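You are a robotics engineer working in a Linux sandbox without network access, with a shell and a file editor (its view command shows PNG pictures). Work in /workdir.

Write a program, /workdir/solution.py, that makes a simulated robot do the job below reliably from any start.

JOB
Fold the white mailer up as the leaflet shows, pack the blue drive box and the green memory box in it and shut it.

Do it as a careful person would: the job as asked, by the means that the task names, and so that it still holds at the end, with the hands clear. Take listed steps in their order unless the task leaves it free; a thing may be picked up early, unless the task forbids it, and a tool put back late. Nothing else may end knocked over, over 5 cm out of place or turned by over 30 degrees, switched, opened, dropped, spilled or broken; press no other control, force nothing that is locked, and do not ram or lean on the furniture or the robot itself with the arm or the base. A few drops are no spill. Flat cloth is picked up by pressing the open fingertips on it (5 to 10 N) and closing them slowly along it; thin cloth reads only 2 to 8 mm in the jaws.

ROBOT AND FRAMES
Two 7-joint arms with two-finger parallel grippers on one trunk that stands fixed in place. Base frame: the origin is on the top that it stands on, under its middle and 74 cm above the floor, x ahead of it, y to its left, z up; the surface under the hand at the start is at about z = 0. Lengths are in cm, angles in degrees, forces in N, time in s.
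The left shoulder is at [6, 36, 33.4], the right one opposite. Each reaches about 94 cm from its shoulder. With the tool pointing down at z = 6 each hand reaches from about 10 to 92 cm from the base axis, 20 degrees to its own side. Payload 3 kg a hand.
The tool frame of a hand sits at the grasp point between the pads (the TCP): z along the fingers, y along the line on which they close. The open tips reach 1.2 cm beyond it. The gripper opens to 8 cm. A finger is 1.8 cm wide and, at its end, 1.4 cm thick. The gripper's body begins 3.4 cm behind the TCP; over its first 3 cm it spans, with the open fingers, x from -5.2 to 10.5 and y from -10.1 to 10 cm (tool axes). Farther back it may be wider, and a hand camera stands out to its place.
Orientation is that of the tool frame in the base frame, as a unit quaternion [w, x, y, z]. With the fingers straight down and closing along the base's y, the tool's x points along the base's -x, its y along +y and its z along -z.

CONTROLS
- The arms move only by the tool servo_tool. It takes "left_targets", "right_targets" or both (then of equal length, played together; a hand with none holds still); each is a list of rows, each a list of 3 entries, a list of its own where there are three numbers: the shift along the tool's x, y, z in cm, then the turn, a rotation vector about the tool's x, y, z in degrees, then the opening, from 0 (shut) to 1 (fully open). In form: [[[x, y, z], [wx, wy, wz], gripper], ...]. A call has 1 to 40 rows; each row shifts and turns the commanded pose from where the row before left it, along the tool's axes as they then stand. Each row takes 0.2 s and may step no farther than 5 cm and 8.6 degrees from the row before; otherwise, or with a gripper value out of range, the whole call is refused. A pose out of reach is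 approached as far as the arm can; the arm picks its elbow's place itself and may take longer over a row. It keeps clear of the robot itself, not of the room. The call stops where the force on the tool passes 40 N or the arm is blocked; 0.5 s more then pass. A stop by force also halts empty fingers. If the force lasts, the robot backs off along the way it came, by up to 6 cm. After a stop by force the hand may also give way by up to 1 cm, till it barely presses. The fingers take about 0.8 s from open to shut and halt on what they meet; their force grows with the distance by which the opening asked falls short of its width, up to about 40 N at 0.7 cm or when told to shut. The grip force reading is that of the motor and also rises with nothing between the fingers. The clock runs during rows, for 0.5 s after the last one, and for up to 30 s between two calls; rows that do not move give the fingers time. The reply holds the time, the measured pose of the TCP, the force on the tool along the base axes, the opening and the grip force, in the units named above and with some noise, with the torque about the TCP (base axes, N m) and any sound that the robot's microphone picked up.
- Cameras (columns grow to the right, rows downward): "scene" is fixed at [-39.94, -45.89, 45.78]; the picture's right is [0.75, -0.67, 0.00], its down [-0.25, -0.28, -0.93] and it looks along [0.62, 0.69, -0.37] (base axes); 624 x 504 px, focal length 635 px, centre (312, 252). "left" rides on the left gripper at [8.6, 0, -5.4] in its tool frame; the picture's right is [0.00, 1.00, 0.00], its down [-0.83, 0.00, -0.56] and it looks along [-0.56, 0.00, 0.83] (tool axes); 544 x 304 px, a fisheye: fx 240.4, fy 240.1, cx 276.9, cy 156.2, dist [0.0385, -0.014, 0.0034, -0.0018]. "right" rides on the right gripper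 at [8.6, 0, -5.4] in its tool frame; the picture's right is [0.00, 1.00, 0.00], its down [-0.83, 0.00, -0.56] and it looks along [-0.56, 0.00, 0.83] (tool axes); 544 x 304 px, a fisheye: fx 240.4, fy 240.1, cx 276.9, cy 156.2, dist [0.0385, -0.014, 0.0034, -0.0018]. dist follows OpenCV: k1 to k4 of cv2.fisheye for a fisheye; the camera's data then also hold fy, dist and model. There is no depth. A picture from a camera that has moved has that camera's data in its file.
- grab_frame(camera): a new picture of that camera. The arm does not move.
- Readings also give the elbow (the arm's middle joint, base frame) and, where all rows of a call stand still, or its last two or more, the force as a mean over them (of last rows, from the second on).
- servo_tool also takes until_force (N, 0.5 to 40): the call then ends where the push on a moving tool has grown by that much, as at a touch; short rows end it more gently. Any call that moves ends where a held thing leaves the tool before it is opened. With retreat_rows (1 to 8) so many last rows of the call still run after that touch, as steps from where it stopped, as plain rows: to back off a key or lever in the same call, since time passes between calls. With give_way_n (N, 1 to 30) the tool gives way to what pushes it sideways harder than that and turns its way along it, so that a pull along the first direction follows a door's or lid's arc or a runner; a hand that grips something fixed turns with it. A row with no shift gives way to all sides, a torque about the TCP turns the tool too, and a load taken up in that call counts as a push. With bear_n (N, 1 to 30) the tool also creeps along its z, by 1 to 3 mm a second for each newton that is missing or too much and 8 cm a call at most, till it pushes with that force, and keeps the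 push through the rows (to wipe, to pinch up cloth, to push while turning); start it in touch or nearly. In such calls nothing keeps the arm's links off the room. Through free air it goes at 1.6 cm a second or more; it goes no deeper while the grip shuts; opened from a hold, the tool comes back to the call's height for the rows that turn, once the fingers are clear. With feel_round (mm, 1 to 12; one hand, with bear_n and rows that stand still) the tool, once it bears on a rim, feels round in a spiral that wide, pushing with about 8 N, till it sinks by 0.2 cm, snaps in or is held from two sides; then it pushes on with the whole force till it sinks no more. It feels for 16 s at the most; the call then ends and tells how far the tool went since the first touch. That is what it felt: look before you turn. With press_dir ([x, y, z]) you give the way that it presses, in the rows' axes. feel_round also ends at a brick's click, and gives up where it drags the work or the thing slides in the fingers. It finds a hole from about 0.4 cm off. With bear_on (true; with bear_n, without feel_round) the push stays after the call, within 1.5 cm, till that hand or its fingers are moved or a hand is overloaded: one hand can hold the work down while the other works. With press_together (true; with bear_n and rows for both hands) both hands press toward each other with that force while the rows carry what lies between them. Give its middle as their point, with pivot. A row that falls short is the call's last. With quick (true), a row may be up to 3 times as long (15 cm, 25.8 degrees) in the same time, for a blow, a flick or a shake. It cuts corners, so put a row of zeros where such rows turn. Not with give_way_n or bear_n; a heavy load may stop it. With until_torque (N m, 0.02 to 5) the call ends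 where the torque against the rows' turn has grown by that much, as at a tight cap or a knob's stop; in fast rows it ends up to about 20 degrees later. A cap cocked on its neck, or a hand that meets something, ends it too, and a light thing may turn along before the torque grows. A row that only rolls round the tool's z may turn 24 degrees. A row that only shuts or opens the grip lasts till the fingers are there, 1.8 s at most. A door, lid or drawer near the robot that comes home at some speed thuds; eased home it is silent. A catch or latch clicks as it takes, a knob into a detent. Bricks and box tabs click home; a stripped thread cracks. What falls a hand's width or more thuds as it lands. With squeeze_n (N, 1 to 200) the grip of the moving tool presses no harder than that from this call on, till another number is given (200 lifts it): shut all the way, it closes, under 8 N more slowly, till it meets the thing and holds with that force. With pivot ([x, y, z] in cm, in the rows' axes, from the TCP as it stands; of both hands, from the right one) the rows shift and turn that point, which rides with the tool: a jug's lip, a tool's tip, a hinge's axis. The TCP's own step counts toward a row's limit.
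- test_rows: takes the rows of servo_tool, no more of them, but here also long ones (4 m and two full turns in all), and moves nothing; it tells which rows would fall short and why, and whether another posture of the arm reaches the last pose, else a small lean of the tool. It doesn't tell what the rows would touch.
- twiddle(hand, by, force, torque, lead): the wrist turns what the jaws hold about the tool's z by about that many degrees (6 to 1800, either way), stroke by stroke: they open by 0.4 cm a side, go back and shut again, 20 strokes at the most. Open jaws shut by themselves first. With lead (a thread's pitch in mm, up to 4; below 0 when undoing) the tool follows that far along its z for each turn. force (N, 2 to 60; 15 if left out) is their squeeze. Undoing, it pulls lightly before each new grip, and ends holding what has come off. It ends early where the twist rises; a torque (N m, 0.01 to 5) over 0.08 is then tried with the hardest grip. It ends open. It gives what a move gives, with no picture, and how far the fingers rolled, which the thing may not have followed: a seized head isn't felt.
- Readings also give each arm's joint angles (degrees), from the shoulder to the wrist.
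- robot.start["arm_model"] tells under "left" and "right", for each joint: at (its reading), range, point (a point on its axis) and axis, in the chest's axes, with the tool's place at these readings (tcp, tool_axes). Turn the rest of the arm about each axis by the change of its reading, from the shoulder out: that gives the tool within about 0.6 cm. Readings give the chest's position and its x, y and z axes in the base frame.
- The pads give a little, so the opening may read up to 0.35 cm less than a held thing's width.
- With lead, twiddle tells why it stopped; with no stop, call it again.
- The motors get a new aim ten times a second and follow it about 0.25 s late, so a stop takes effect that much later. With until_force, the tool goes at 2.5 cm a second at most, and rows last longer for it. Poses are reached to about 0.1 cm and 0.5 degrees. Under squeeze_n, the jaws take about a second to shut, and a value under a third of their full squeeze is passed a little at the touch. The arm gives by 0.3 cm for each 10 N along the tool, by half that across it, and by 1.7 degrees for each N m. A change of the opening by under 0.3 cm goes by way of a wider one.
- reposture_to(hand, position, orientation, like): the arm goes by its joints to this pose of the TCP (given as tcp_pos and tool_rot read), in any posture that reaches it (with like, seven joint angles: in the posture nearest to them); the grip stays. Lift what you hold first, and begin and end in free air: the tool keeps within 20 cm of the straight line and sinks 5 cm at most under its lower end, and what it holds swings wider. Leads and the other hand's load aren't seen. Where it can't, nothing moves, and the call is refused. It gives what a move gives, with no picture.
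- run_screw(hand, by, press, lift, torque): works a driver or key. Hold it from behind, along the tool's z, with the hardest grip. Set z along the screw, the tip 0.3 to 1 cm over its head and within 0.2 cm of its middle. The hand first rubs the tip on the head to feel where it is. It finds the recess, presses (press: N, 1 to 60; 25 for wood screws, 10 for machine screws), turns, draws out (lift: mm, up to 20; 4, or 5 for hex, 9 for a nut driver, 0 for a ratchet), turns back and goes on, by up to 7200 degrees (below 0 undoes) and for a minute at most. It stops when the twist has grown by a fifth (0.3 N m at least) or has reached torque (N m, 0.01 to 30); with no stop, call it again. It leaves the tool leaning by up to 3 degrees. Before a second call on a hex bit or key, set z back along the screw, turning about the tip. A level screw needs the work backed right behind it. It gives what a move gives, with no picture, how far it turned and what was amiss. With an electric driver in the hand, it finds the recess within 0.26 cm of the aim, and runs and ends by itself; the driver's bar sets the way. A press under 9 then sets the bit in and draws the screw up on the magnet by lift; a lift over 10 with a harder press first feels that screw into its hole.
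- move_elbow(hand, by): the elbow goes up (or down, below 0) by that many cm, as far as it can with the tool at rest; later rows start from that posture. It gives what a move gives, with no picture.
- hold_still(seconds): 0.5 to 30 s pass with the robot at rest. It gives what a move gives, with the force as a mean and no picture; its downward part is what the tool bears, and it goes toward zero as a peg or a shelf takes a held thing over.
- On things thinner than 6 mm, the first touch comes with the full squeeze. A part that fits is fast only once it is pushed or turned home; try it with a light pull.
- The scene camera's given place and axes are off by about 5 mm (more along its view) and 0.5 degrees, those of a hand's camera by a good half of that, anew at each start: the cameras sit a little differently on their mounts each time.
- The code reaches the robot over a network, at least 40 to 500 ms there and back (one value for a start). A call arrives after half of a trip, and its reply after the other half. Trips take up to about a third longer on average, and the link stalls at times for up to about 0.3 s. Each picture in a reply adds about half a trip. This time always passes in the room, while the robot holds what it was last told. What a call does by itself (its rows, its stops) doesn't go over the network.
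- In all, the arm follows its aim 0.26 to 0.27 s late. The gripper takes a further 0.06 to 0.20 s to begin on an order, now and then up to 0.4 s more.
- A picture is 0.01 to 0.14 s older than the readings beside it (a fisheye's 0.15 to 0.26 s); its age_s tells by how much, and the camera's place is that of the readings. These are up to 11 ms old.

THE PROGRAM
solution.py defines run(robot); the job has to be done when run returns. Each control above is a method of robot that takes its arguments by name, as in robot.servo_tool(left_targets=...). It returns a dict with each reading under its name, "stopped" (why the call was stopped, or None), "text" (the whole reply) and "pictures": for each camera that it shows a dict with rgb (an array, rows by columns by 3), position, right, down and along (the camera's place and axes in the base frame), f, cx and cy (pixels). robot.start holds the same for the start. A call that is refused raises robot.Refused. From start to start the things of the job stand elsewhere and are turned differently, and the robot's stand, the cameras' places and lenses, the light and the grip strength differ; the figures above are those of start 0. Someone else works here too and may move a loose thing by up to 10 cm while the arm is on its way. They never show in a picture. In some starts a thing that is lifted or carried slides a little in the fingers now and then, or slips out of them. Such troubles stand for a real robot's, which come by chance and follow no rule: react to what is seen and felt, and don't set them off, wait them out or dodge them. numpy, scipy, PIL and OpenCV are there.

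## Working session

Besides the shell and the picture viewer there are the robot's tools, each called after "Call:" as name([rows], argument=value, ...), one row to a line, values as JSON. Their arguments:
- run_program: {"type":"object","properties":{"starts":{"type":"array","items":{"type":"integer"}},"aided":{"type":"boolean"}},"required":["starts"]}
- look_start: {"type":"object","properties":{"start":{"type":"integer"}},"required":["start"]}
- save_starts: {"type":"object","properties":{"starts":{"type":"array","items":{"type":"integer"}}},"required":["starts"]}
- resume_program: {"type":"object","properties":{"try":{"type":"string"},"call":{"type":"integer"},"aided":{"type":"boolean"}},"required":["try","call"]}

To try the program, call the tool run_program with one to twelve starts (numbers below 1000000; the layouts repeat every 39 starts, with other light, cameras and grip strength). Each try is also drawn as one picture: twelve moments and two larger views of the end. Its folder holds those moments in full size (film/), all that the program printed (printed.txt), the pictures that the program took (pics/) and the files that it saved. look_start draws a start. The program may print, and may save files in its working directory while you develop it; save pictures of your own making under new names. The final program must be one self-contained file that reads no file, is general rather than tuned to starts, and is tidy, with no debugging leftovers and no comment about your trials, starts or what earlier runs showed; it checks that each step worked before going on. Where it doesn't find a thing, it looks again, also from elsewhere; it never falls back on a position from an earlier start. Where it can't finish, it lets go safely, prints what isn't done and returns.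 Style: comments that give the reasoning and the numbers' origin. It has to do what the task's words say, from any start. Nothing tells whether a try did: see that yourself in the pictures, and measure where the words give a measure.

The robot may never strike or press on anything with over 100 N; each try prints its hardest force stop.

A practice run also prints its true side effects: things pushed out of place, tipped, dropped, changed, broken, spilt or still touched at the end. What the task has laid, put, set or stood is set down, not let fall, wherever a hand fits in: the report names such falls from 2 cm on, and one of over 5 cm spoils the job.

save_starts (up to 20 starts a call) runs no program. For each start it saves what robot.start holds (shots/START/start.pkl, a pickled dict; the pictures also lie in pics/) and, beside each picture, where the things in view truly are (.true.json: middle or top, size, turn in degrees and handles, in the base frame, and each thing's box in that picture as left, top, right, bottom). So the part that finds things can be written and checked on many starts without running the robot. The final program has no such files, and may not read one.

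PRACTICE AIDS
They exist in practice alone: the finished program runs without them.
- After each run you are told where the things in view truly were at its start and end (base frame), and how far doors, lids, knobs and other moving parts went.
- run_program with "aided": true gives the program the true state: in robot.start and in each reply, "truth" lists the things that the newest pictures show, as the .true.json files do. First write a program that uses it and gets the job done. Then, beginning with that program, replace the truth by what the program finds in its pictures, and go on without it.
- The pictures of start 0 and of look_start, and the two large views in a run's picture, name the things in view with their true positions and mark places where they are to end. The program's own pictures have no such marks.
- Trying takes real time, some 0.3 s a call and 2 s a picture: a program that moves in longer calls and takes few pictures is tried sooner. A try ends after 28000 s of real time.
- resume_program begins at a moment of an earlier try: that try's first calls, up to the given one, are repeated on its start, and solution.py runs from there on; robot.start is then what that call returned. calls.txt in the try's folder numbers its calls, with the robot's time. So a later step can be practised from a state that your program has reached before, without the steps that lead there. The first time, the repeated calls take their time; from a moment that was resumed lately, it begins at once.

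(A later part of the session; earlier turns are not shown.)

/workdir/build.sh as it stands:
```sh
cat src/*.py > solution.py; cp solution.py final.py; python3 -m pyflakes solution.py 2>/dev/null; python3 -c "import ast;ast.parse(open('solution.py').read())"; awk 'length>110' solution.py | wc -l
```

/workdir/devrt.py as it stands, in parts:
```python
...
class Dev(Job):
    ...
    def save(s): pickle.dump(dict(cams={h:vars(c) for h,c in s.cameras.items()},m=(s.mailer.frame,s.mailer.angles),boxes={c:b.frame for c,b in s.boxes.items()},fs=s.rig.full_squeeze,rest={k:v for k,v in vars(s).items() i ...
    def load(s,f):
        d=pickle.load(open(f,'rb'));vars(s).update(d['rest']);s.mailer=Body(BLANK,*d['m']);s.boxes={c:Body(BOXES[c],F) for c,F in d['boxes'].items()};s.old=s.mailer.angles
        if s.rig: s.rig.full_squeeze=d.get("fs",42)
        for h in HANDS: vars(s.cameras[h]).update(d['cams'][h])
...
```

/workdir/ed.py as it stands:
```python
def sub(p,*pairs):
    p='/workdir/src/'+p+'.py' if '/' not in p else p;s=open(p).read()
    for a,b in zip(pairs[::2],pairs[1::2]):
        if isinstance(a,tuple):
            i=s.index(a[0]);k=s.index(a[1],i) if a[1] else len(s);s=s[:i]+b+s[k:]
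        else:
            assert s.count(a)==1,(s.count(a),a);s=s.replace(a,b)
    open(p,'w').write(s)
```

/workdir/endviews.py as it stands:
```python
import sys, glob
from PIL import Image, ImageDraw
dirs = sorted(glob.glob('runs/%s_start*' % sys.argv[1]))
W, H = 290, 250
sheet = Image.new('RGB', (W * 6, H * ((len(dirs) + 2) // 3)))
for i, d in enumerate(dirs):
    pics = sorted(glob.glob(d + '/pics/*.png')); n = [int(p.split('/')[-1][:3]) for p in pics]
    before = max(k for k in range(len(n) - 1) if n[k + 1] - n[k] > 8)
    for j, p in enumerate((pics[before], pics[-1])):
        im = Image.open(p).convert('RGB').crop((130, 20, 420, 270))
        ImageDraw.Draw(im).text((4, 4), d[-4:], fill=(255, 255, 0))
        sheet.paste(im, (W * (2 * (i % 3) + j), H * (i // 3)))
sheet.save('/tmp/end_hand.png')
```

Call:
run_program(starts=[1212,1213,1214,1215,1216,1217,1222,1225,1226,1227,1235,1236], aided=false)

```text
start 1212: the program ran to its end; ended at 1082 s after 360 calls; force stops 1, the hardest at 40 N; side effects: none; picture: runs/159_start1212/film.png
truly, at the start (base frame, cm): white mailer middle [13.5, -18.7, 0.2], turned -68.0 degrees; blue drive box middle [15.6, 10.7, 0.8], turned -64.0 degrees; white mailer inside top [13.8, -18.6, 0.3], turned -68.0 degrees; green memory box middle [22.6, -54.1, 0.8], turned -149.0 degrees; mailer leaflet middle [56.3, -14.2, 13.3], turned -97.0 degrees; white mailer tuck flap middle [36.1, -9.8, 0.2], turned to -0.0 degrees (shut 90.0, open 0.0); white mailer lid middle [28.9, -12.6, 0.2], turned to -0.0 degrees (shut 90.0, open 0.0); white mailer left lid wing middle [25.3, -3.5, 0.2], turned to 0.0 degrees (shut 90.0, open 0.0); white mailer right lid wing middle [32.5, -21.8, 0.2], turned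 to 0.0 degrees (shut 90.0, open 0.0); white mailer back wall middle [21.3, -15.6, 0.2], turned to -0.0 degrees (shut 90.0, open 0.0)
truly, at the end (base frame, cm): white mailer middle [27.7, -9.9, 0.2], turned 60.0 degrees; white mailer left wall top middle [23.5, -17.3, 6.1], turned to 84.8 degrees (shut 90.0, open 0.0); white mailer left lid wing middle [23.9, -16.6, 4.0], turned to 90.6 degrees (shut 90.0, open 0.0); white mailer left outer wall middle [23.3, -17.6, 3.1], turned to 89.5 degrees (shut 90.0, open 0.0); white mailer left inner wall middle [23.7, -17.0, 3.2], turned to 94.4 degrees (shut 90.0, open 0.0)
truly, parts that move: white mailer tuck flap turns from 90 (shut) to 0 (open) degrees: -0 at the start, -1.4 to 101.3 on the way, 90.7 at the end; white mailer lid turns from 90 (shut) to 0 (open) degrees: -0 at the start, -1.5 to 88.2 on the way, 88.2 at the end; white mailer left lid wing turns from 90 (shut) to 0 (open) degrees: 0 at the start, -0.1 to 157.8 on the way, 90.6 at the end; white mailer right lid wing turns from 90 (shut) to 0 (open) degrees: 0 at the start, 0 to 156.9 on the way, 90.2 at the end; white mailer back wall turns from 90 (shut) to 0 (open) degrees: -0 at the start, -0.1 to 91.3 on the way, 91.2 at the end; white mailer right inner wall turns from 90 (shut) to 0 (open) degrees: 0 at the start, 0 to 110.2 on the way, 91 at the end; white mailer right wall top turns from 90 (shut) to 0 (open) degrees: 0 at the start, 0 to 98.1 on the way, 88.3 at the end; white mailer right back ear turns from 90 (shut) to 0 (open) degrees: 0 at the start, 0 to 141.8 on the way, 89.5 at the end
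Done: find the things
Done: fold the mailer
packing the green box: the box is not in the jaws
Done: pack the two boxes
Done: shut the mailer

start 1213: the program ran to its end; ended at 1013 s after 353 calls; force stops 1, the hardest at 40 N; side effects: none; picture: runs/159_start1213/film.png
truly, at the start (base frame, cm): white mailer middle [8.1, -15.8, 0.2], turned -90.0 degrees; blue drive box middle [23.2, 14.7, 0.8], turned 58.0 degrees; white mailer inside top [8.5, -15.8, 0.3], turned -90.0 degrees; green memory box middle [25.0, -37.7, 0.8], turned 111.0 degrees; mailer leaflet middle [52.1, -8.4, 13.3], turned -91.0 degrees; mug middle [63.0, -55.0, 4.8], turned -50.0 degrees; white mailer right lid wing middle [24.6, -25.7, 0.2], turned to 0.0 degrees (shut 90.0, open 0.0); white mailer tuck flap middle [32.4, -15.9, 0.2], turned to -0.0 degrees (shut 90.0, open 0.0); white mailer right back ear middle [16.2, -26.7, 0.2], turned to 0.0 degrees (shut 90.0, open 0.0); insulating tape middle [66.0, -41.0, 1.0], turned -90.0 degrees; white mailer right inner wall middle [8.0, -34.1, 0.2], turned to 0.0 degrees (shut 90.0, open 0.0)
truly, at the end (base frame, cm): white mailer left wall top middle [26.3, -18.3, 6.1], turned to 88.7 degrees (shut 90.0, open 0.0); white mailer left outer wall middle [26.4, -18.7, 3.1], turned to 89.5 degrees (shut 90.0, open 0.0); white mailer left lid wing middle [26.1, -17.5, 3.9], turned to 90.0 degrees (shut 90.0, open 0.0); white mailer left inner wall middle [26.2, -18.0, 3.2], turned to 90.6 degrees (shut 90.0, open 0.0)
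truly, parts that move: white mailer right lid wing turns from 90 (shut) to 0 (open) degrees: 0 at the start, 0 to 160.4 on the way, 91.9 at the end; white mailer tuck flap turns from 90 (shut) to 0 (open) degrees: -0 at the start, -0 to 100.1 on the way, 90.4 at the end; white mailer right back ear turns from 90 (shut) to 0 (open) degrees: 0 at the start, 0 to 144.3 on the way, 89.5 at the end; white mailer right inner wall turns from 90 (shut) to 0 (open) degrees: 0 at the start, 0 to 110.1 on the way, 90.7 at the end; white mailer left inner wall turns from 90 (shut) to 0 (open) degrees: 0 at the start, 0 to 111.9 on the way, 90.6 at the end; white mailer left wall top turns from 90 (shut) to 0 (open) degrees: 0 at the start, -0.7 to 90 on the way, 88.7 at the end; white mailer left back ear turns from 90 (shut) to 0 (open) degrees: 0 at the start, 0 to 145.8 on the way, 89.5 at the end; white mailer left lid wing turns from 90 (shut) to 0 (open) degrees: 0 at the start, -0.7 to 156.6 on the way, 90 at the end
Done: find the things
Done: fold the mailer
Done: pack the two boxes
Done: shut the mailer

start 1214: the program ran to its end; ended at 1113 s after 381 calls; force stops 0; side effects: none; picture: runs/159_start1214/film.png
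truly, at the start (base frame, cm): white mailer middle [13.9, -13.8, 0.2], turned -97.0 degrees; blue drive box middle [13.0, 21.9, 0.8], turned 15.0 degrees; white mailer inside top [14.3, -13.8, 0.3], turned -97.0 degrees; green memory box middle [28.5, -46.8, 0.8], turned -138.0 degrees; mailer leaflet middle [50.7, -22.5, 13.3], turned -94.0 degrees; white mailer right lid wing middle [29.2, -25.6, 0.2], turned to 0.0 degrees (shut 90.0, open 0.0); white mailer tuck flap middle [38.1, -16.7, 0.2], turned to -0.0 degrees (shut 90.0, open 0.0); white mailer right back ear middle [20.8, -25.6, 0.2], turned to 0.0 degrees (shut 90.0, open 0.0); white mailer right inner wall middle [11.8, -32.0, 0.2], turned to 0.0 degrees (shut 90.0, open 0.0); mug middle [63.0, -65.0, 4.8], turned -50.0 degrees; white mailer left lid wing middle [31.6, -6.0, 0.2], turned to 0.0 degrees (shut 90.0, open 0.0); white mailer right wall top middle [12.1, -28.8, 0.2], turned to 0.0 degrees (shut 90.0, open 0.0); white mailer lid middle [30.4, -15.8, 0.2], turned to -0.0 degrees (shut 90.0, open 0.0); insulating tape middle [66.0, -51.0, 1.0], turned -90.0 degrees; white mailer right outer wall middle [12.5, -25.5, 0.2], turned to -0.0 degrees (shut 90.0, open 0.0); white mailer back wall middle [22.2, -14.8, 0.2], turned to -0.0 degrees (shut 90.0, open 0.0)
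truly, at the end (base frame, cm): mailer leaflet middle [50.7, -22.5, 13.3], turned -94.0 degrees; white mailer left wall top middle [23.9, -17.4, 6.1], turned to 86.3 degrees (shut 90.0, open 0.0); white mailer left outer wall middle [23.7, -17.6, 3.1], turned to 89.5 degrees (shut 90.0, open 0.0); white mailer left lid wing middle [24.3, -16.6, 3.8], turned to 89.8 degrees (shut 90.0, open 0.0); white mailer left inner wall middle [24.1, -17.0, 3.2], turned to 92.9 degrees (shut 90.0, open 0.0)
truly, parts that move: white mailer right lid wing turns from 90 (shut) to 0 (open) degrees: 0 at the start, 0 to 161.3 on the way, 92.7 at the end; white mailer tuck flap turns from 90 (shut) to 0 (open) degrees: -0 at the start, -0 to 102.9 on the way, 89.2 at the end; white mailer right back ear turns from 90 (shut) to 0 (open) degrees: 0 at the start, 0 to 143.6 on the way, 89.5 at the end; white mailer right inner wall turns from 90 (shut) to 0 (open) degrees: 0 at the start, 0 to 109.6 on the way, 90.1 at the end; white mailer left lid wing turns from 90 (shut) to 0 (open) degrees: 0 at the start, 0 to 156.3 on the way, 89.8 at the end; white mailer right wall top turns from 90 (shut) to 0 (open) degrees: 0 at the start, 0 to 98.5 on the way, 89.2 at the end; white mailer lid turns from 90 (shut) to 0 (open) degrees: -0 at the start, -1.4 to 90.1 on the way, 90 at the end; white mailer right outer wall turns from 90 (shut) to 0 (open) degrees: -0 at the start, -0 to 90.5 on the way, 89.5 at the end
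Done: find the things
Done: fold the mailer
Done: pack the two boxes
Done: shut the mailer

start 1215: the program ran to its end; ended at 1064 s after 343 calls; force stops 0; side effects: none; picture: runs/159_start1215/film.png
truly, at the start (base frame, cm): white mailer middle [19.0, 1.6, 0.2], turned 76.0 degrees; blue drive box middle [25.8, -23.5, 0.8], turned -108.0 degrees; white mailer inside top [18.6, 1.7, 0.3], turned 76.0 degrees; green memory box middle [25.4, 30.7, 0.8], turned 142.0 degrees; white mailer left front ear middle [24.4, -10.9, 0.2], turned to -0.0 degrees (shut 90.0, open 0.0); white mailer front wall middle [27.1, -0.4, 0.2], turned to 0.0 degrees (shut 90.0, open 0.0); white mailer right inner wall middle [23.4, 19.4, 0.2], turned to 0.0 degrees (shut 90.0, open 0.0); white mailer right front ear middle [29.6, 10.2, 0.2], turned to -0.0 degrees (shut 90.0, open 0.0)
truly, at the end (base frame, cm): white mailer left wall top middle [23.5, -17.4, 6.1], turned to 85.1 degrees (shut 90.0, open 0.0); white mailer left front ear middle [26.3, -19.1, 3.2], turned to 89.4 degrees (shut 90.0, open 0.0); white mailer left lid wing middle [23.9, -16.8, 3.9], turned to 88.9 degrees (shut 90.0, open 0.0); white mailer left outer wall middle [23.3, -17.7, 3.1], turned to 89.5 degrees (shut 90.0, open 0.0); white mailer left inner wall middle [23.6, -17.1, 3.2], turned to 94.1 degrees (shut 90.0, open 0.0)
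truly, parts that move: white mailer left front ear turns from 90 (shut) to 0 (open) degrees: -0 at the start, -0 to 143.6 on the way, 89.4 at the end; white mailer front wall turns from 90 (shut) to 0 (open) degrees: 0 at the start, -0.2 to 88.3 on the way, 83.8 at the end; white mailer right inner wall turns from 90 (shut) to 0 (open) degrees: 0 at the start, 0 to 108.4 on the way, 90.7 at the end; white mailer right front ear turns from 90 (shut) to 0 (open) degrees: -0 at the start, -0 to 143.6 on the way, 89.4 at the end; white mailer right wall top turns from 90 (shut) to 0 (open) degrees: 0 at the start, 0 to 98.2 on the way, 88.6 at the end; white mailer right outer wall turns from 90 (shut) to 0 (open) degrees: -0 at the start, -0 to 90.4 on the way, 89.5 at the end; white mailer right back ear turns from 90 (shut) to 0 (open) degrees: 0 at the start, 0 to 143.8 on the way, 89.5 at the end; white mailer right lid wing turns from 90 (shut) to 0 (open) degrees: 0 at the start, 0 to 154.5 on the way, 89.1 at the end
Done: find the things
Done: fold the mailer
Done: pack the two boxes
Done: shut the mailer

start 1216: the program ran to its end; ended at 926 s after 347 calls; force stops 0; side effects: none; picture: runs/159_start1216/film.png
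truly, at the start (base frame, cm): white mailer middle [24.1, 0.5, 0.2], turned 78.0 degrees; blue drive box middle [31.8, -32.2, 0.8], turned -137.0 degrees; white mailer inside top [23.7, 0.6, 0.3], turned 78.0 degrees; green memory box middle [26.2, 37.4, 0.8], turned 153.0 degrees; white mailer right front ear middle [34.5, 9.4, 0.2], turned to -0.0 degrees (shut 90.0, open 0.0); white mailer left front ear middle [29.8, -11.8, 0.2], turned to -0.0 degrees (shut 90.0, open 0.0); white mailer right inner wall middle [28.1, 18.4, 0.2], turned to 0.0 degrees (shut 90.0, open 0.0); white mailer front wall middle [32.2, -1.2, 0.2], turned to 0.0 degrees (shut 90.0, open 0.0); white mailer right wall top middle [27.4, 15.3, 0.2], turned to 0.0 degrees (shut 90.0, open 0.0); white mailer right outer wall middle [26.7, 12.1, 0.2], turned to -0.0 degrees (shut 90.0, open 0.0)
truly, at the end (base frame, cm): white mailer left wall top middle [23.9, -16.7, 6.1], turned to 83.8 degrees (shut 90.0, open 0.0); white mailer left outer wall middle [23.7, -17.0, 3.1], turned to 89.6 degrees (shut 90.0, open 0.0); white mailer left lid wing middle [24.3, -15.9, 3.8], turned to 92.2 degrees (shut 90.0, open 0.0); white mailer left inner wall middle [24.0, -16.3, 3.2], turned to 95.5 degrees (shut 90.0, open 0.0)
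truly, parts that move: white mailer right front ear turns from 90 (shut) to 0 (open) degrees: -0 at the start, -0 to 142.2 on the way, 89.4 at the end; white mailer left front ear turns from 90 (shut) to 0 (open) degrees: -0 at the start, -0 to 143.6 on the way, 89.4 at the end; white mailer right inner wall turns from 90 (shut) to 0 (open) degrees: 0 at the start, 0 to 107.6 on the way, 90.4 at the end; white mailer front wall turns from 90 (shut) to 0 (open) degrees: 0 at the start, 0 to 89.1 on the way, 84 at the end; white mailer right wall top turns from 90 (shut) to 0 (open) degrees: 0 at the start, 0 to 98.1 on the way, 88.9 at the end; white mailer right outer wall turns from 90 (shut) to 0 (open) degrees: -0 at the start, -0 to 90.4 on the way, 89.5 at the end; white mailer right back ear turns from 90 (shut) to 0 (open) degrees: 0 at the start, 0 to 141 on the way, 89.5 at the end; white mailer right lid wing turns from 90 (shut) to 0 (open) degrees: 0 at the start, 0 to 159.9 on the way, 91.9 at the end
Done: find the things
Done: fold the mailer
Done: pack the two boxes
Done: shut the mailer

start 1217: the program ran to its end; ended at 1079 s after 391 calls; force stops 0; side effects: none; picture: runs/159_start1217/film.png
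truly, at the start (base frame, cm): white mailer middle [8.9, -17.5, 0.2], turned -74.0 degrees; blue drive box middle [20.0, 11.1, 0.8], turned -78.0 degrees; white mailer inside top [9.3, -17.3, 0.3], turned -74.0 degrees; green memory box middle [34.5, -42.1, 0.8], turned -82.0 degrees; mailer leaflet middle [48.9, -5.1, 13.3], turned -70.0 degrees; mug middle [63.0, -65.0, 4.8], turned -50.0 degrees; insulating tape middle [66.0, -51.0, 1.0], turned -90.0 degrees; white mailer tuck flap middle [32.3, -10.9, 0.2], turned to -0.0 degrees (shut 90.0, open 0.0); white mailer right lid wing middle [27.5, -22.4, 0.2], turned to 0.0 degrees (shut 90.0, open 0.0)
truly, at the end (base frame, cm): white mailer left wall top middle [26.2, -18.1, 6.1], turned to 89.5 degrees (shut 90.0, open 0.0); white mailer left outer wall middle [26.2, -18.4, 3.1], turned to 89.5 degrees (shut 90.0, open 0.0); white mailer left lid wing middle [25.9, -17.3, 3.9], turned to 91.9 degrees (shut 90.0, open 0.0); white mailer left inner wall middle [26.1, -17.7, 3.2], turned to 89.8 degrees (shut 90.0, open 0.0)
truly, parts that move: white mailer tuck flap turns from 90 (shut) to 0 (open) degrees: -0 at the start, -0 to 102.7 on the way, 89.9 at the end; white mailer right lid wing turns from 90 (shut) to 0 (open) degrees: 0 at the start, 0 to 163.5 on the way, 93.6 at the end; white mailer right inner wall turns from 90 (shut) to 0 (open) degrees: 0 at the start, -0.2 to 110.4 on the way, 100.2 at the end; white mailer right back ear turns from 90 (shut) to 0 (open) degrees: 0 at the start, 0 to 144 on the way, 89.5 at the end; white mailer right wall top turns from 90 (shut) to 0 (open) degrees: 0 at the start, 0 to 87.2 on the way, 79 at the end; white mailer right outer wall turns from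 90 (shut) to 0 (open) degrees: -0 at the start, -0 to 90.4 on the way, 89.6 at the end; white mailer left lid wing turns from 90 (shut) to 0 (open) degrees: 0 at the start, -0.9 to 160.4 on the way, 91.9 at the end; white mailer left back ear turns from 90 (shut) to 0 (open) degrees: 0 at the start, 0 to 142.4 on the way, 89.5 at the end
Done: find the things
Done: fold the mailer
Done: pack the two boxes
Done: shut the mailer

start 1222: the program ran to its end; ended at 1342 s after 482 calls; force stops 0; side effects: none; picture: runs/159_start1222/film.png
truly, at the start (base frame, cm): white mailer middle [18.6, 12.8, 0.2], turned 102.0 degrees; blue drive box middle [16.1, -20.2, 0.8], turned 18.0 degrees; white mailer inside top [18.3, 12.7, 0.3], turned 102.0 degrees; green memory box middle [20.3, 54.6, 0.8], turned -77.0 degrees; white mailer left front ear middle [28.9, 3.8, 0.2], turned to -0.0 degrees (shut 90.0, open 0.0)
truly, at the end (base frame, cm): white mailer left wall top middle [23.5, -17.3, 6.1], turned to 84.9 degrees (shut 90.0, open 0.0); white mailer left lid wing middle [23.9, -16.6, 3.9], turned to 88.9 degrees (shut 90.0, open 0.0); white mailer left outer wall middle [23.4, -17.5, 3.1], turned to 89.5 degrees (shut 90.0, open 0.0); white mailer left inner wall middle [23.7, -16.9, 3.2], turned to 94.4 degrees (shut 90.0, open 0.0)
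truly, parts that move: white mailer left front ear turns from 90 (shut) to 0 (open) degrees: -0 at the start, -0 to 142.9 on the way, 89.4 at the end; white mailer right front ear turns from 90 (shut) to 0 (open) degrees: -0 at the start, -0 to 142.8 on the way, 89.4 at the end; white mailer right inner wall turns from 90 (shut) to 0 (open) degrees: 0 at the start, -0.2 to 108.6 on the way, 89.9 at the end; white mailer right wall top turns from 90 (shut) to 0 (open) degrees: 0 at the start, 0 to 98 on the way, 89.4 at the end; white mailer right outer wall turns from 90 (shut) to 0 (open) degrees: -0 at the start, -0 to 90.5 on the way, 89.5 at the end; white mailer front wall turns from 90 (shut) to 0 (open) degrees: 0 at the start, -0.2 to 87 on the way, 83.9 at the end; white mailer back wall turns from 90 (shut) to 0 (open) degrees: -0 at the start, -0.2 to 91.3 on the way, 91.2 at the end; white mailer right back ear turns from 90 (shut) to 0 (open) degrees: 0 at the start, 0 to 142.1 on the way, 89.5 at the end
Done: find the things
setting the blue box aside: stopped in row 26 (left hand): the held thing left the tool; the commanded pose is now the measured one
Done: fold the mailer
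packing the blue box: the box is no longer where it was
packing the blue box: the box is no longer where it was
packing the blue box: the box is no longer where it was
packing the blue box: the box has been moved
packing the blue box: the box is no longer where it was
packing the blue box: the box has been moved
packing the blue box: the box has been moved
packing the blue box: the left hand met nothing where it should
Done: pack the two boxes
Done: shut the mailer

start 1225: the program ran to its end; ended at 1047 s after 347 calls; force stops 1, the hardest at 40 N; side effects: none; picture: runs/159_start1225/film.png
truly, at the start (base frame, cm): white mailer middle [24.2, 13.2, 0.2], turned 97.0 degrees; blue drive box middle [2.8, -14.7, 0.8], turned 14.0 degrees; white mailer inside top [23.8, 13.1, 0.3], turned 97.0 degrees; green memory box middle [25.7, 47.5, 0.8], turned 68.0 degrees; white mailer left front ear middle [33.6, 3.3, 0.2], turned to -0.0 degrees (shut 90.0, open 0.0); white mailer front wall middle [32.5, 14.1, 0.2], turned to 0.0 degrees (shut 90.0, open 0.0); white mailer right front ear middle [31.1, 24.9, 0.2], turned to -0.0 degrees (shut 90.0, open 0.0); white mailer left outer wall middle [25.6, 1.4, 0.2], turned to -0.0 degrees (shut 90.0, open 0.0); white mailer left wall top middle [26.0, -1.8, 0.2], turned to 0.0 degrees (shut 90.0, open 0.0); white mailer left inner wall middle [26.4, -5.0, 0.2], turned to 0.0 degrees (shut 90.0, open 0.0); white mailer right outer wall middle [22.8, 24.9, 0.2], turned to -0.0 degrees (shut 90.0, open 0.0)
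truly, at the end (base frame, cm): white mailer middle [27.9, -9.8, 0.2], turned 60.0 degrees; white mailer left wall top middle [23.7, -17.2, 6.1], turned to 85.9 degrees (shut 90.0, open 0.0); white mailer left outer wall middle [23.5, -17.5, 3.1], turned to 89.5 degrees (shut 90.0, open 0.0); white mailer left inner wall middle [23.9, -16.9, 3.2], turned to 93.4 degrees (shut 90.0, open 0.0); white mailer left lid wing middle [23.6, -16.1, 3.7], turned to 93.6 degrees (shut 90.0, open 0.0)
truly, parts that move: white mailer left front ear turns from 90 (shut) to 0 (open) degrees: -0 at the start, -0 to 145.3 on the way, 89.4 at the end; white mailer front wall turns from 90 (shut) to 0 (open) degrees: 0 at the start, -0.1 to 89.2 on the way, 83.8 at the end; white mailer right front ear turns from 90 (shut) to 0 (open) degrees: -0 at the start, -0 to 143.1 on the way, 89.4 at the end; white mailer left outer wall turns from 90 (shut) to 0 (open) degrees: -0 at the start, -0.1 to 90.3 on the way, 89.5 at the end; white mailer left wall top turns from 90 (shut) to 0 (open) degrees: 0 at the start, -0.7 to 89.9 on the way, 85.9 at the end; white mailer left inner wall turns from 90 (shut) to 0 (open) degrees: 0 at the start, 0 to 111.7 on the way, 93.4 at the end; white mailer right outer wall turns from 90 (shut) to 0 (open) degrees: -0 at the start, -0 to 90.5 on the way, 89.5 at the end; white mailer right inner wall turns from 90 (shut) to 0 (open) degrees: 0 at the start, 0 to 107.3 on the way, 91.1 at the end
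Done: find the things
Done: fold the mailer
Done: pack the two boxes
Done: shut the mailer

start 1226: the program ran to its end; ended at 989 s after 331 calls; force stops 0; side effects: none; picture: runs/159_start1226/film.png
truly, at the start (base frame, cm): white mailer middle [21.9, -21.2, 0.2], turned 51.0 degrees; blue drive box middle [22.5, -57.5, 0.8], turned -62.0 degrees; white mailer inside top [21.6, -21.0, 0.3], turned 51.0 degrees; green memory box middle [9.3, 19.6, 0.8], turned 156.0 degrees; white mailer right inner wall middle [33.4, -6.9, 0.2], turned to 0.0 degrees (shut 90.0, open 0.0); white mailer right front ear middle [35.1, -17.9, 0.2], turned to -0.0 degrees (shut 90.0, open 0.0); white mailer right wall top middle [31.4, -9.4, 0.2], turned to 0.0 degrees (shut 90.0, open 0.0); white mailer right outer wall middle [29.3, -12.0, 0.2], turned to -0.0 degrees (shut 90.0, open 0.0); white mailer front wall middle [28.4, -26.4, 0.2], turned to 0.0 degrees (shut 90.0, open 0.0); white mailer right back ear middle [22.3, -7.6, 0.2], turned to 0.0 degrees (shut 90.0, open 0.0)
truly, at the end (base frame, cm): white mailer left wall top middle [23.6, -17.3, 6.1], turned to 86.2 degrees (shut 90.0, open 0.0); white mailer left lid wing middle [24.0, -16.6, 4.0], turned to 88.9 degrees (shut 90.0, open 0.0); white mailer left outer wall middle [23.4, -17.6, 3.1], turned to 89.5 degrees (shut 90.0, open 0.0); white mailer left inner wall middle [23.8, -16.9, 3.2], turned to 93.1 degrees (shut 90.0, open 0.0)
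truly, parts that move: white mailer right inner wall turns from 90 (shut) to 0 (open) degrees: 0 at the start, 0 to 109.2 on the way, 89.4 at the end; white mailer right front ear turns from 90 (shut) to 0 (open) degrees: -0 at the start, -0 to 143.6 on the way, 89.4 at the end; white mailer right wall top turns from 90 (shut) to 0 (open) degrees: 0 at the start, 0 to 98.6 on the way, 89.9 at the end; white mailer right outer wall turns from 90 (shut) to 0 (open) degrees: -0 at the start, -0 to 90.4 on the way, 89.5 at the end; white mailer front wall turns from 90 (shut) to 0 (open) degrees: 0 at the start, -0.2 to 87 on the way, 84 at the end; white mailer right back ear turns from 90 (shut) to 0 (open) degrees: 0 at the start, 0 to 143.2 on the way, 89.5 at the end; white mailer left front ear turns from 90 (shut) to 0 (open) degrees: -0 at the start, -0 to 143.7 on the way, 89.4 at the end; white mailer left outer wall turns from 90 (shut) to 0 (open) degrees: -0 at the start, -0 to 90.4 on the way, 89.5 at the end
Done: find the things
Done: fold the mailer
Done: pack the two boxes
Done: shut the mailer

start 1227: the program ran to its end; ended at 1101 s after 361 calls; force stops 0; side effects: none; picture: runs/159_start1227/film.png
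truly, at the start (base frame, cm): white mailer middle [12.8, -19.1, 0.2], turned -69.0 degrees; blue drive box middle [31.0, 14.7, 0.8], turned 85.0 degrees; white mailer inside top [13.1, -18.9, 0.3], turned -69.0 degrees; green memory box middle [14.3, -59.2, 0.8], turned -149.0 degrees; mailer leaflet middle [52.4, -18.2, 13.3], turned -92.0 degrees; white mailer tuck flap middle [35.6, -10.5, 0.2], turned to -0.0 degrees (shut 90.0, open 0.0); white mailer right lid wing middle [31.8, -22.5, 0.2], turned to 0.0 degrees (shut 90.0, open 0.0); white mailer lid middle [28.2, -13.3, 0.2], turned to -0.0 degrees (shut 90.0, open 0.0); white mailer left lid wing middle [24.8, -4.0, 0.2], turned to 0.0 degrees (shut 90.0, open 0.0); white mailer back wall middle [20.6, -16.1, 0.2], turned to -0.0 degrees (shut 90.0, open 0.0); white mailer right back ear middle [24.3, -26.4, 0.2], turned to 0.0 degrees (shut 90.0, open 0.0)
truly, at the end (base frame, cm): white mailer left wall top middle [26.1, -18.4, 6.1], turned to 87.4 degrees (shut 90.0, open 0.0); white mailer left outer wall middle [26.2, -18.7, 3.1], turned to 89.5 degrees (shut 90.0, open 0.0); white mailer left lid wing middle [26.0, -17.5, 3.9], turned to 92.3 degrees (shut 90.0, open 0.0); white mailer left inner wall middle [26.0, -18.0, 3.2], turned to 91.9 degrees (shut 90.0, open 0.0); mailer leaflet middle [52.4, -18.2, 13.3], turned -92.0 degrees
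truly, parts that move: white mailer tuck flap turns from 90 (shut) to 0 (open) degrees: -0 at the start, -0 to 99.3 on the way, 90.5 at the end; white mailer right lid wing turns from 90 (shut) to 0 (open) degrees: 0 at the start, 0 to 157.9 on the way, 90.9 at the end; white mailer lid turns from 90 (shut) to 0 (open) degrees: -0 at the start, -2 to 88.4 on the way, 88.4 at the end; white mailer left lid wing turns from 90 (shut) to 0 (open) degrees: 0 at the start, -1.3 to 160.1 on the way, 92.3 at the end; white mailer back wall turns from 90 (shut) to 0 (open) degrees: -0 at the start, -0.1 to 91.3 on the way, 91.2 at the end; white mailer right back ear turns from 90 (shut) to 0 (open) degrees: 0 at the start, 0 to 143 on the way, 89.4 at the end; white mailer right inner wall turns from 90 (shut) to 0 (open) degrees: 0 at the start, 0 to 110.2 on the way, 90.5 at the end; white mailer right wall top turns from 90 (shut) to 0 (open) degrees: 0 at the start, -0.1 to 98.1 on the way, 88.8 at the end
Done: find the things
Done: fold the mailer
Done: pack the two boxes
Done: shut the mailer

start 1235: the program ran to its end; ended at 1182 s after 381 calls; force stops 1, the hardest at 40 N; side effects: none; picture: runs/159_start1235/film.png
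truly, at the start (base frame, cm): white mailer middle [4.0, -18.9, 0.2], turned -77.0 degrees; blue drive box middle [12.4, 17.8, 0.8], turned 46.0 degrees; white mailer inside top [4.4, -18.9, 0.3], turned -77.0 degrees; green memory box middle [21.8, -35.9, 0.8], turned 129.0 degrees; mailer leaflet middle [51.1, -18.3, 13.3], turned -81.0 degrees
truly, at the end (base frame, cm): white mailer left wall top middle [25.7, -18.5, 6.1], turned to 89.6 degrees (shut 90.0, open 0.0); white mailer left outer wall middle [25.8, -18.8, 3.1], turned to 89.5 degrees (shut 90.0, open 0.0); white mailer left lid wing middle [25.5, -17.6, 3.8], turned to 93.5 degrees (shut 90.0, open 0.0); white mailer left inner wall middle [25.6, -18.1, 3.2], turned to 89.7 degrees (shut 90.0, open 0.0); mailer leaflet middle [51.1, -18.3, 13.3], turned -81.0 degrees; mug middle [58.0, -60.0, 4.8], turned -50.0 degrees
truly, parts that move: white mailer right lid wing turns from 90 (shut) to 0 (open) degrees: 0 at the start, 0 to 164.5 on the way, 94.8 at the end; white mailer right back ear turns from 90 (shut) to 0 (open) degrees: 0 at the start, 0 to 142.7 on the way, 89.5 at the end; white mailer right inner wall turns from 90 (shut) to 0 (open) degrees: 0 at the start, 0 to 109.1 on the way, 92.8 at the end; white mailer left lid wing turns from 90 (shut) to 0 (open) degrees: 0 at the start, 0 to 162.9 on the way, 93.5 at the end; white mailer left back ear turns from 90 (shut) to 0 (open) degrees: 0 at the start, 0 to 142.1 on the way, 89.5 at the end; white mailer left inner wall turns from 90 (shut) to 0 (open) degrees: 0 at the start, 0 to 110.9 on the way, 89.7 at the end; white mailer left wall top turns from 90 (shut) to 0 (open) degrees: 0 at the start, -0.6 to 90.8 on the way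, 89.6 at the end; white mailer left outer wall turns from 90 (shut) to 0 (open) degrees: -0 at the start, -0 to 90.5 on the way, 89.5 at the end
Done: find the things
Done: fold the mailer
Done: pack the two boxes
Done: shut the mailer

start 1236: the program ran to its end; ended at 1034 s after 351 calls; force stops 0; side effects: none; picture: runs/159_start1236/film.png
truly, at the start (base frame, cm): white mailer middle [12.0, -19.3, 0.2], turned -108.0 degrees; blue drive box middle [13.7, 16.4, 0.8], turned -154.0 degrees; white mailer inside top [12.4, -19.4, 0.3], turned -108.0 degrees; green memory box middle [23.8, -55.3, 0.8], turned -173.0 degrees; mailer leaflet middle [51.4, -12.2, 13.3], turned -75.0 degrees; white mailer left lid wing middle [30.8, -15.0, 0.2], turned to 0.0 degrees (shut 90.0, open 0.0)
truly, at the end (base frame, cm): white mailer left wall top middle [25.9, -18.6, 6.1], turned to 89.3 degrees (shut 90.0, open 0.0); white mailer left outer wall middle [26.0, -18.9, 3.1], turned to 89.5 degrees (shut 90.0, open 0.0); white mailer left lid wing middle [25.7, -17.7, 4.0], turned to 93.7 degrees (shut 90.0, open 0.0); white mailer left inner wall middle [25.8, -18.2, 3.2], turned to 90.0 degrees (shut 90.0, open 0.0)
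truly, parts that move: white mailer left lid wing turns from 90 (shut) to 0 (open) degrees: 0 at the start, -1.3 to 163.1 on the way, 93.7 at the end; white mailer right lid wing turns from 90 (shut) to 0 (open) degrees: 0 at the start, 0 to 159.7 on the way, 91.7 at the end; white mailer tuck flap turns from 90 (shut) to 0 (open) degrees: -0 at the start, -0.1 to 101.1 on the way, 90.9 at the end; white mailer right back ear turns from 90 (shut) to 0 (open) degrees: 0 at the start, 0 to 144.1 on the way, 89.4 at the end; white mailer lid turns from 90 (shut) to 0 (open) degrees: -0 at the start, -1.5 to 87.9 on the way, 87.9 at the end; white mailer back wall turns from 90 (shut) to 0 (open) degrees: -0 at the start, -0.1 to 91.3 on the way, 91.3 at the end; white mailer left inner wall turns from 90 (shut) to 0 (open) degrees: 0 at the start, 0 to 109.9 on the way, 90 at the end; white mailer left wall top turns from 90 (shut) to 0 (open) degrees: 0 at the start, -0.6 to 90.5 on the way, 89.3 at the end
Done: find the things
Done: fold the mailer
Done: pack the two boxes
Done: shut the mailer
```

```bash
cd /workdir && python3 endviews.py 159
```

```text
(no output)
```

View /tmp/end_hand.png

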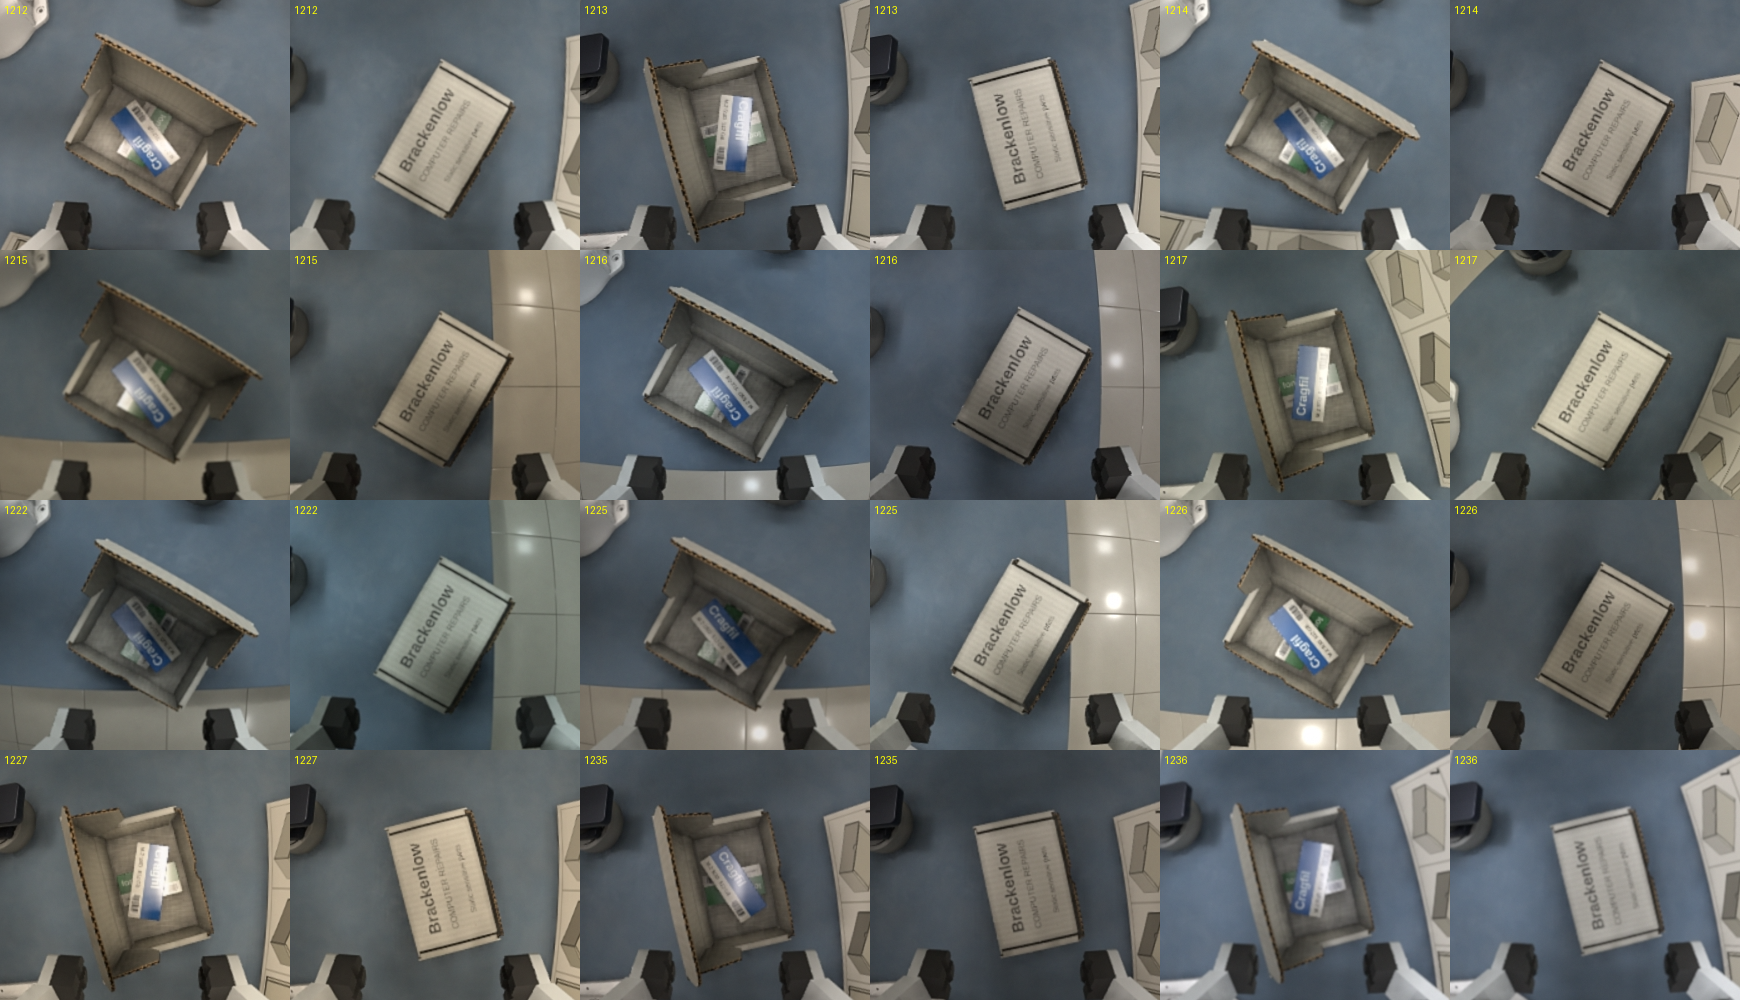

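```bash
cd /workdir && python3 - <<'E'
from PIL import Image,ImageDraw
import glob,json
p=sorted(glob.glob('runs/159_start1222/pics/*.png'))
p=p[-50:-14]
s=Image.new('RGB',(6*272,6*152))
for i,f in enumerate(p):
    im=Image.open(f).convert('RGB').resize((272,152));J=json.load(open(f[:-3]+'json'))
    ImageDraw.Draw(im).text((30,2),f.split('/')[-1][:5]+' '+str([round(x) for x in J.get('position',[])]),fill=(255,255,0));s.paste(im,(272*(i%6),152*(i//6)))
s.save('/tmp/a.png')
E
```

```text
(no output)
```

View /tmp/a.png

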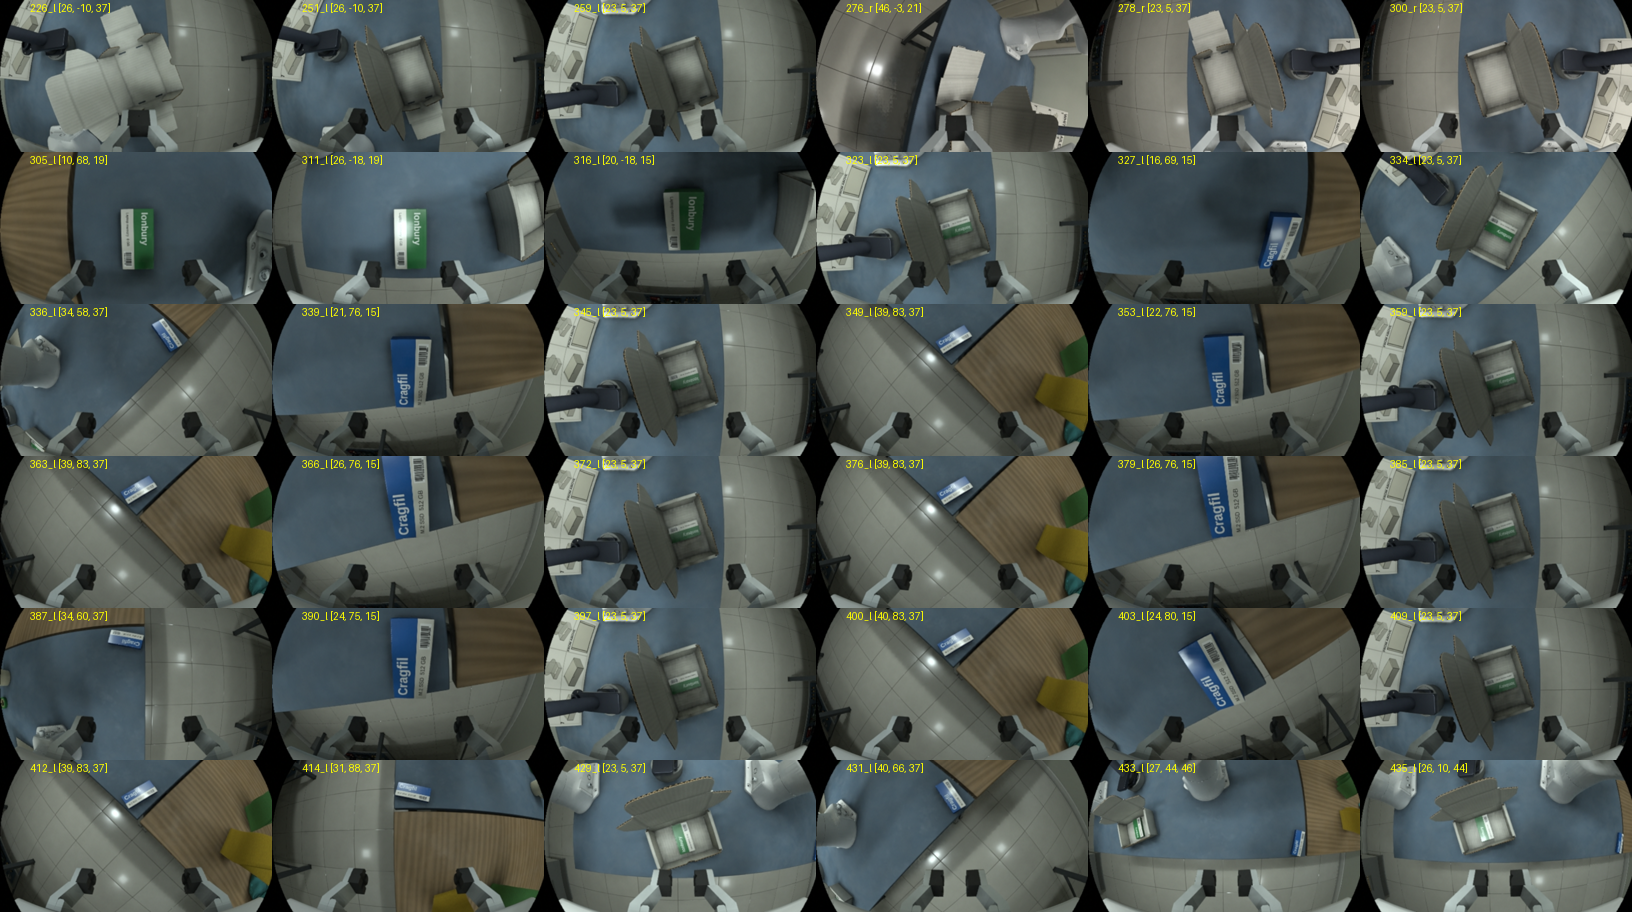

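```bash
cd /workdir && grep -n "GRID" src/*.py | cut -c1-170 | head -12; sed -n '/^GRID/,/^def obstacle_points/p' src/f_see.py | head -75; python3 - <<'E'
import glob,pickle,numpy as np,os
o={}
for d in sorted(glob.glob('runs/1[2-5][0-9]_start1???')):
    f=[f for n in range(14,24) if os.path.exists(f:=f'{d}/job{n}.pkl')]
    if f:
        t=pickle.load(open(f[0],'rb'))['rest']['table'];y=np.where(t.sum(0)>8)[0]-75;o[int(d[-4:])%39]=(int(y[0]),int(y[-1]))
print({k:v for k,v in sorted(o.items()) if max(map(abs,v))>=74})
E
```

```text
src/f_see.py:6:GRID = np.mgrid[-30:71.0, -75:76.0, 0:1.0][..., 0].transpose(1, 2, 0)  # the table, cm by cm
src/f_see.py:183:    """Mean over the views of image_of(view), seen from above on GRID, and where it was seen."""
src/f_see.py:186:        pixels = view.project(GRID + (0, 0, height))
src/f_see.py:194:    mask = np.zeros(GRID.shape[:2], np.uint8)
src/f_see.py:195:    cells = np.round(points[:, :2] - GRID[0, 0, :2]).astype(int)
src/f_see.py:216:        x, y, _ = GRID.reshape(-1, 3)[scores.argmax()]
src/f_see.py:232:    """The box of this colour in the allowed cells of GRID, or None.  If it has slipped from a
src/f_see.py:236:    x, y, _ = GRID.reshape(-1, 3)[plan.argmax()]
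src/f_see.py:272:    """The cells of GRID in the table's rectangle, and those where bare table was seen."""
src/f_see.py:276:    ahead = (np.abs(GRID[..., 0] - 19) < 14) & (np.abs(GRID[..., 1]) < 40)
src/f_see.py:278:    cells = GRID[np.isin(labels, parts)]
src/f_see.py:280:    return np.all((GRID >= low) & (GRID <= high), -1), bare > 0
GRID = np.mgrid[-30:71.0, -75:76.0, 0:1.0][..., 0].transpose(1, 2, 0)  # the table, cm by cm


def sample(image, pixels):
    pixels = np.asarray(pixels, np.float32)
    flat = pixels.reshape(len(pixels), -1, 2)
    return cv2.remap(image, flat, None, cv2.INTER_LINEAR).reshape(pixels.shape[:-1])


def disc(radius):
    return cv2.getStructuringElement(cv2.MORPH_ELLIPSE, (2 * radius + 1,) * 2)


class Camera:
    """What is learnt about a hand's camera: its mounting error and its colour of the table."""

    def __init__(self):
        self.error, self.table_hue = np.eye(4), None


class View:
    """One picture of a hand's camera, with the parts of the robot that hide things in it."""

    def __init__(self, picture, camera, balls):
        self.picture, self.camera = picture, camera
        self.stated = np.eye(4)
        self.stated[:3] = np.array([picture[k] for k in ("right", "down", "along", "position")]).T
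        self.rgb = cv2.GaussianBlur(picture["rgb"].astype(np.float32), (0, 0), 0.7) + 4
        red, green, blue = np.log(self.rgb).transpose(2, 0, 1)
        self.hue = np.stack([blue - red, green - (blue + red) / 2], -1)
        rays = self.rays()
        self.ground = self.stated[:3, 3] - rays * self.stated[2, 3] / np.minimum(rays[..., 2:], -0.05)
        # The picture's circle ends 60 degrees off its axis.  A box's print may show over a foot's rim.
        self.unhidden = (rays @ self.stated[:3, 2] > cos(57)) & self.passes(rays, balls)
        self.clear = self.unhidden & self.passes(rays, FOOT_BALLS)

    def passes(self, rays, balls):
        """Which rays keep well off the balls, but for those right at the camera."""
        return np.all([rays @ toward < np.sqrt(toward @ toward - radius ** 2)
                       for toward, radius in zip(balls[:, :3] - self.stated[:3, 3], 1.15 * balls[:, 3])
                       if norm(toward) >= radius + 3], 0)

    def rays(self):
        p = self.picture
        rows, columns = np.indices(self.rgb.shape[:2])
        x, y = (columns - p["cx"]) / p["f"], (rows - p["cy"]) / p["fy"]
        radius = np.hypot(x, y) + 1e-9
        angles = np.linspace(0, 1.4, 200)
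        angle = np.interp(radius, self.distorted(angles), angles)
        rays = np.stack([x / radius * np.sin(angle), y / radius * np.sin(angle), np.cos(angle)], -1)
        return rays @ self.stated[:3, :3].T

    def distorted(self, angle):
        return angle * np.polyval([*self.picture["dist"][::-1], 1], angle ** 2)

    def project(self, points):
        p, pose = self.picture, self.stated @ self.camera.error
        local = (points - pose[:3, 3]) @ pose[:3, :3]
        radius = norm(local[..., :2]) + 1e-9
        scale = self.distorted(np.minimum(np.arctan2(radius, local[..., 2]), 1.45)) / radius
        return local[..., :2] * scale[..., None] * (p["f"], p["fy"]) + (p["cx"], p["cy"])

    def shows(self, middle, radius):
        """Whether a disc round this point is in clear view."""
        ring = middle + radius * np.array([(cos(a), sin(a), 0) for a in range(0, 360, 30)])
        return sample(np.float32(self.unhidden), self.project(ring)).mean() > 0.7

    def table_hues(self):
        """Hues of what lies in the strip ahead of the robot, most of which is table."""
        strip = (np.abs(self.ground[..., 0] - 19) < 14) & (np.abs(self.ground[..., 1]) < 40)
        return self.hue[strip & self.clear]

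    def classify(self):
        blue, green = self.camera.table_hue
        self.off = self.hue - self.camera.table_hue
{2: (-43, 75), 3: (-75, 40), 5: (-75, 40), 8: (-75, 41), 13: (-40, 75), 16: (-41, 75), 17: (-75, 44), 18: (-75, 40), 27: (-75, 40), 29: (-75, 40), 33: (-41, 75), 35: (-75, 40), 36: (-75, 43)}
```

```bash
cd /workdir && python3 - <<'E'
from ed import sub
sub('f_see','GRID = np.mgrid[-30:71.0, -75:76.0, 0:1.0][..., 0].transpose(1, 2, 0)  # the table, cm by cm',
'''# The table, cm by cm.  It is some 120 cm long and bears both arms, so it ends within y = +-85.
GRID = np.mgrid[-30:71.0, -85:86.0, 0:1.0][..., 0].transpose(1, 2, 0)''')
E
sh build.sh; diff good4.py solution.py; cp solution.py good5.py; cp -r src src_160
```

```text
0
648c648,649
< GRID = np.mgrid[-30:71.0, -75:76.0, 0:1.0][..., 0].transpose(1, 2, 0)  # the table, cm by cm
---
> # The table, cm by cm.  It is some 120 cm long and bears both arms, so it ends within y = +-85.
> GRID = np.mgrid[-30:71.0, -85:86.0, 0:1.0][..., 0].transpose(1, 2, 0)
```

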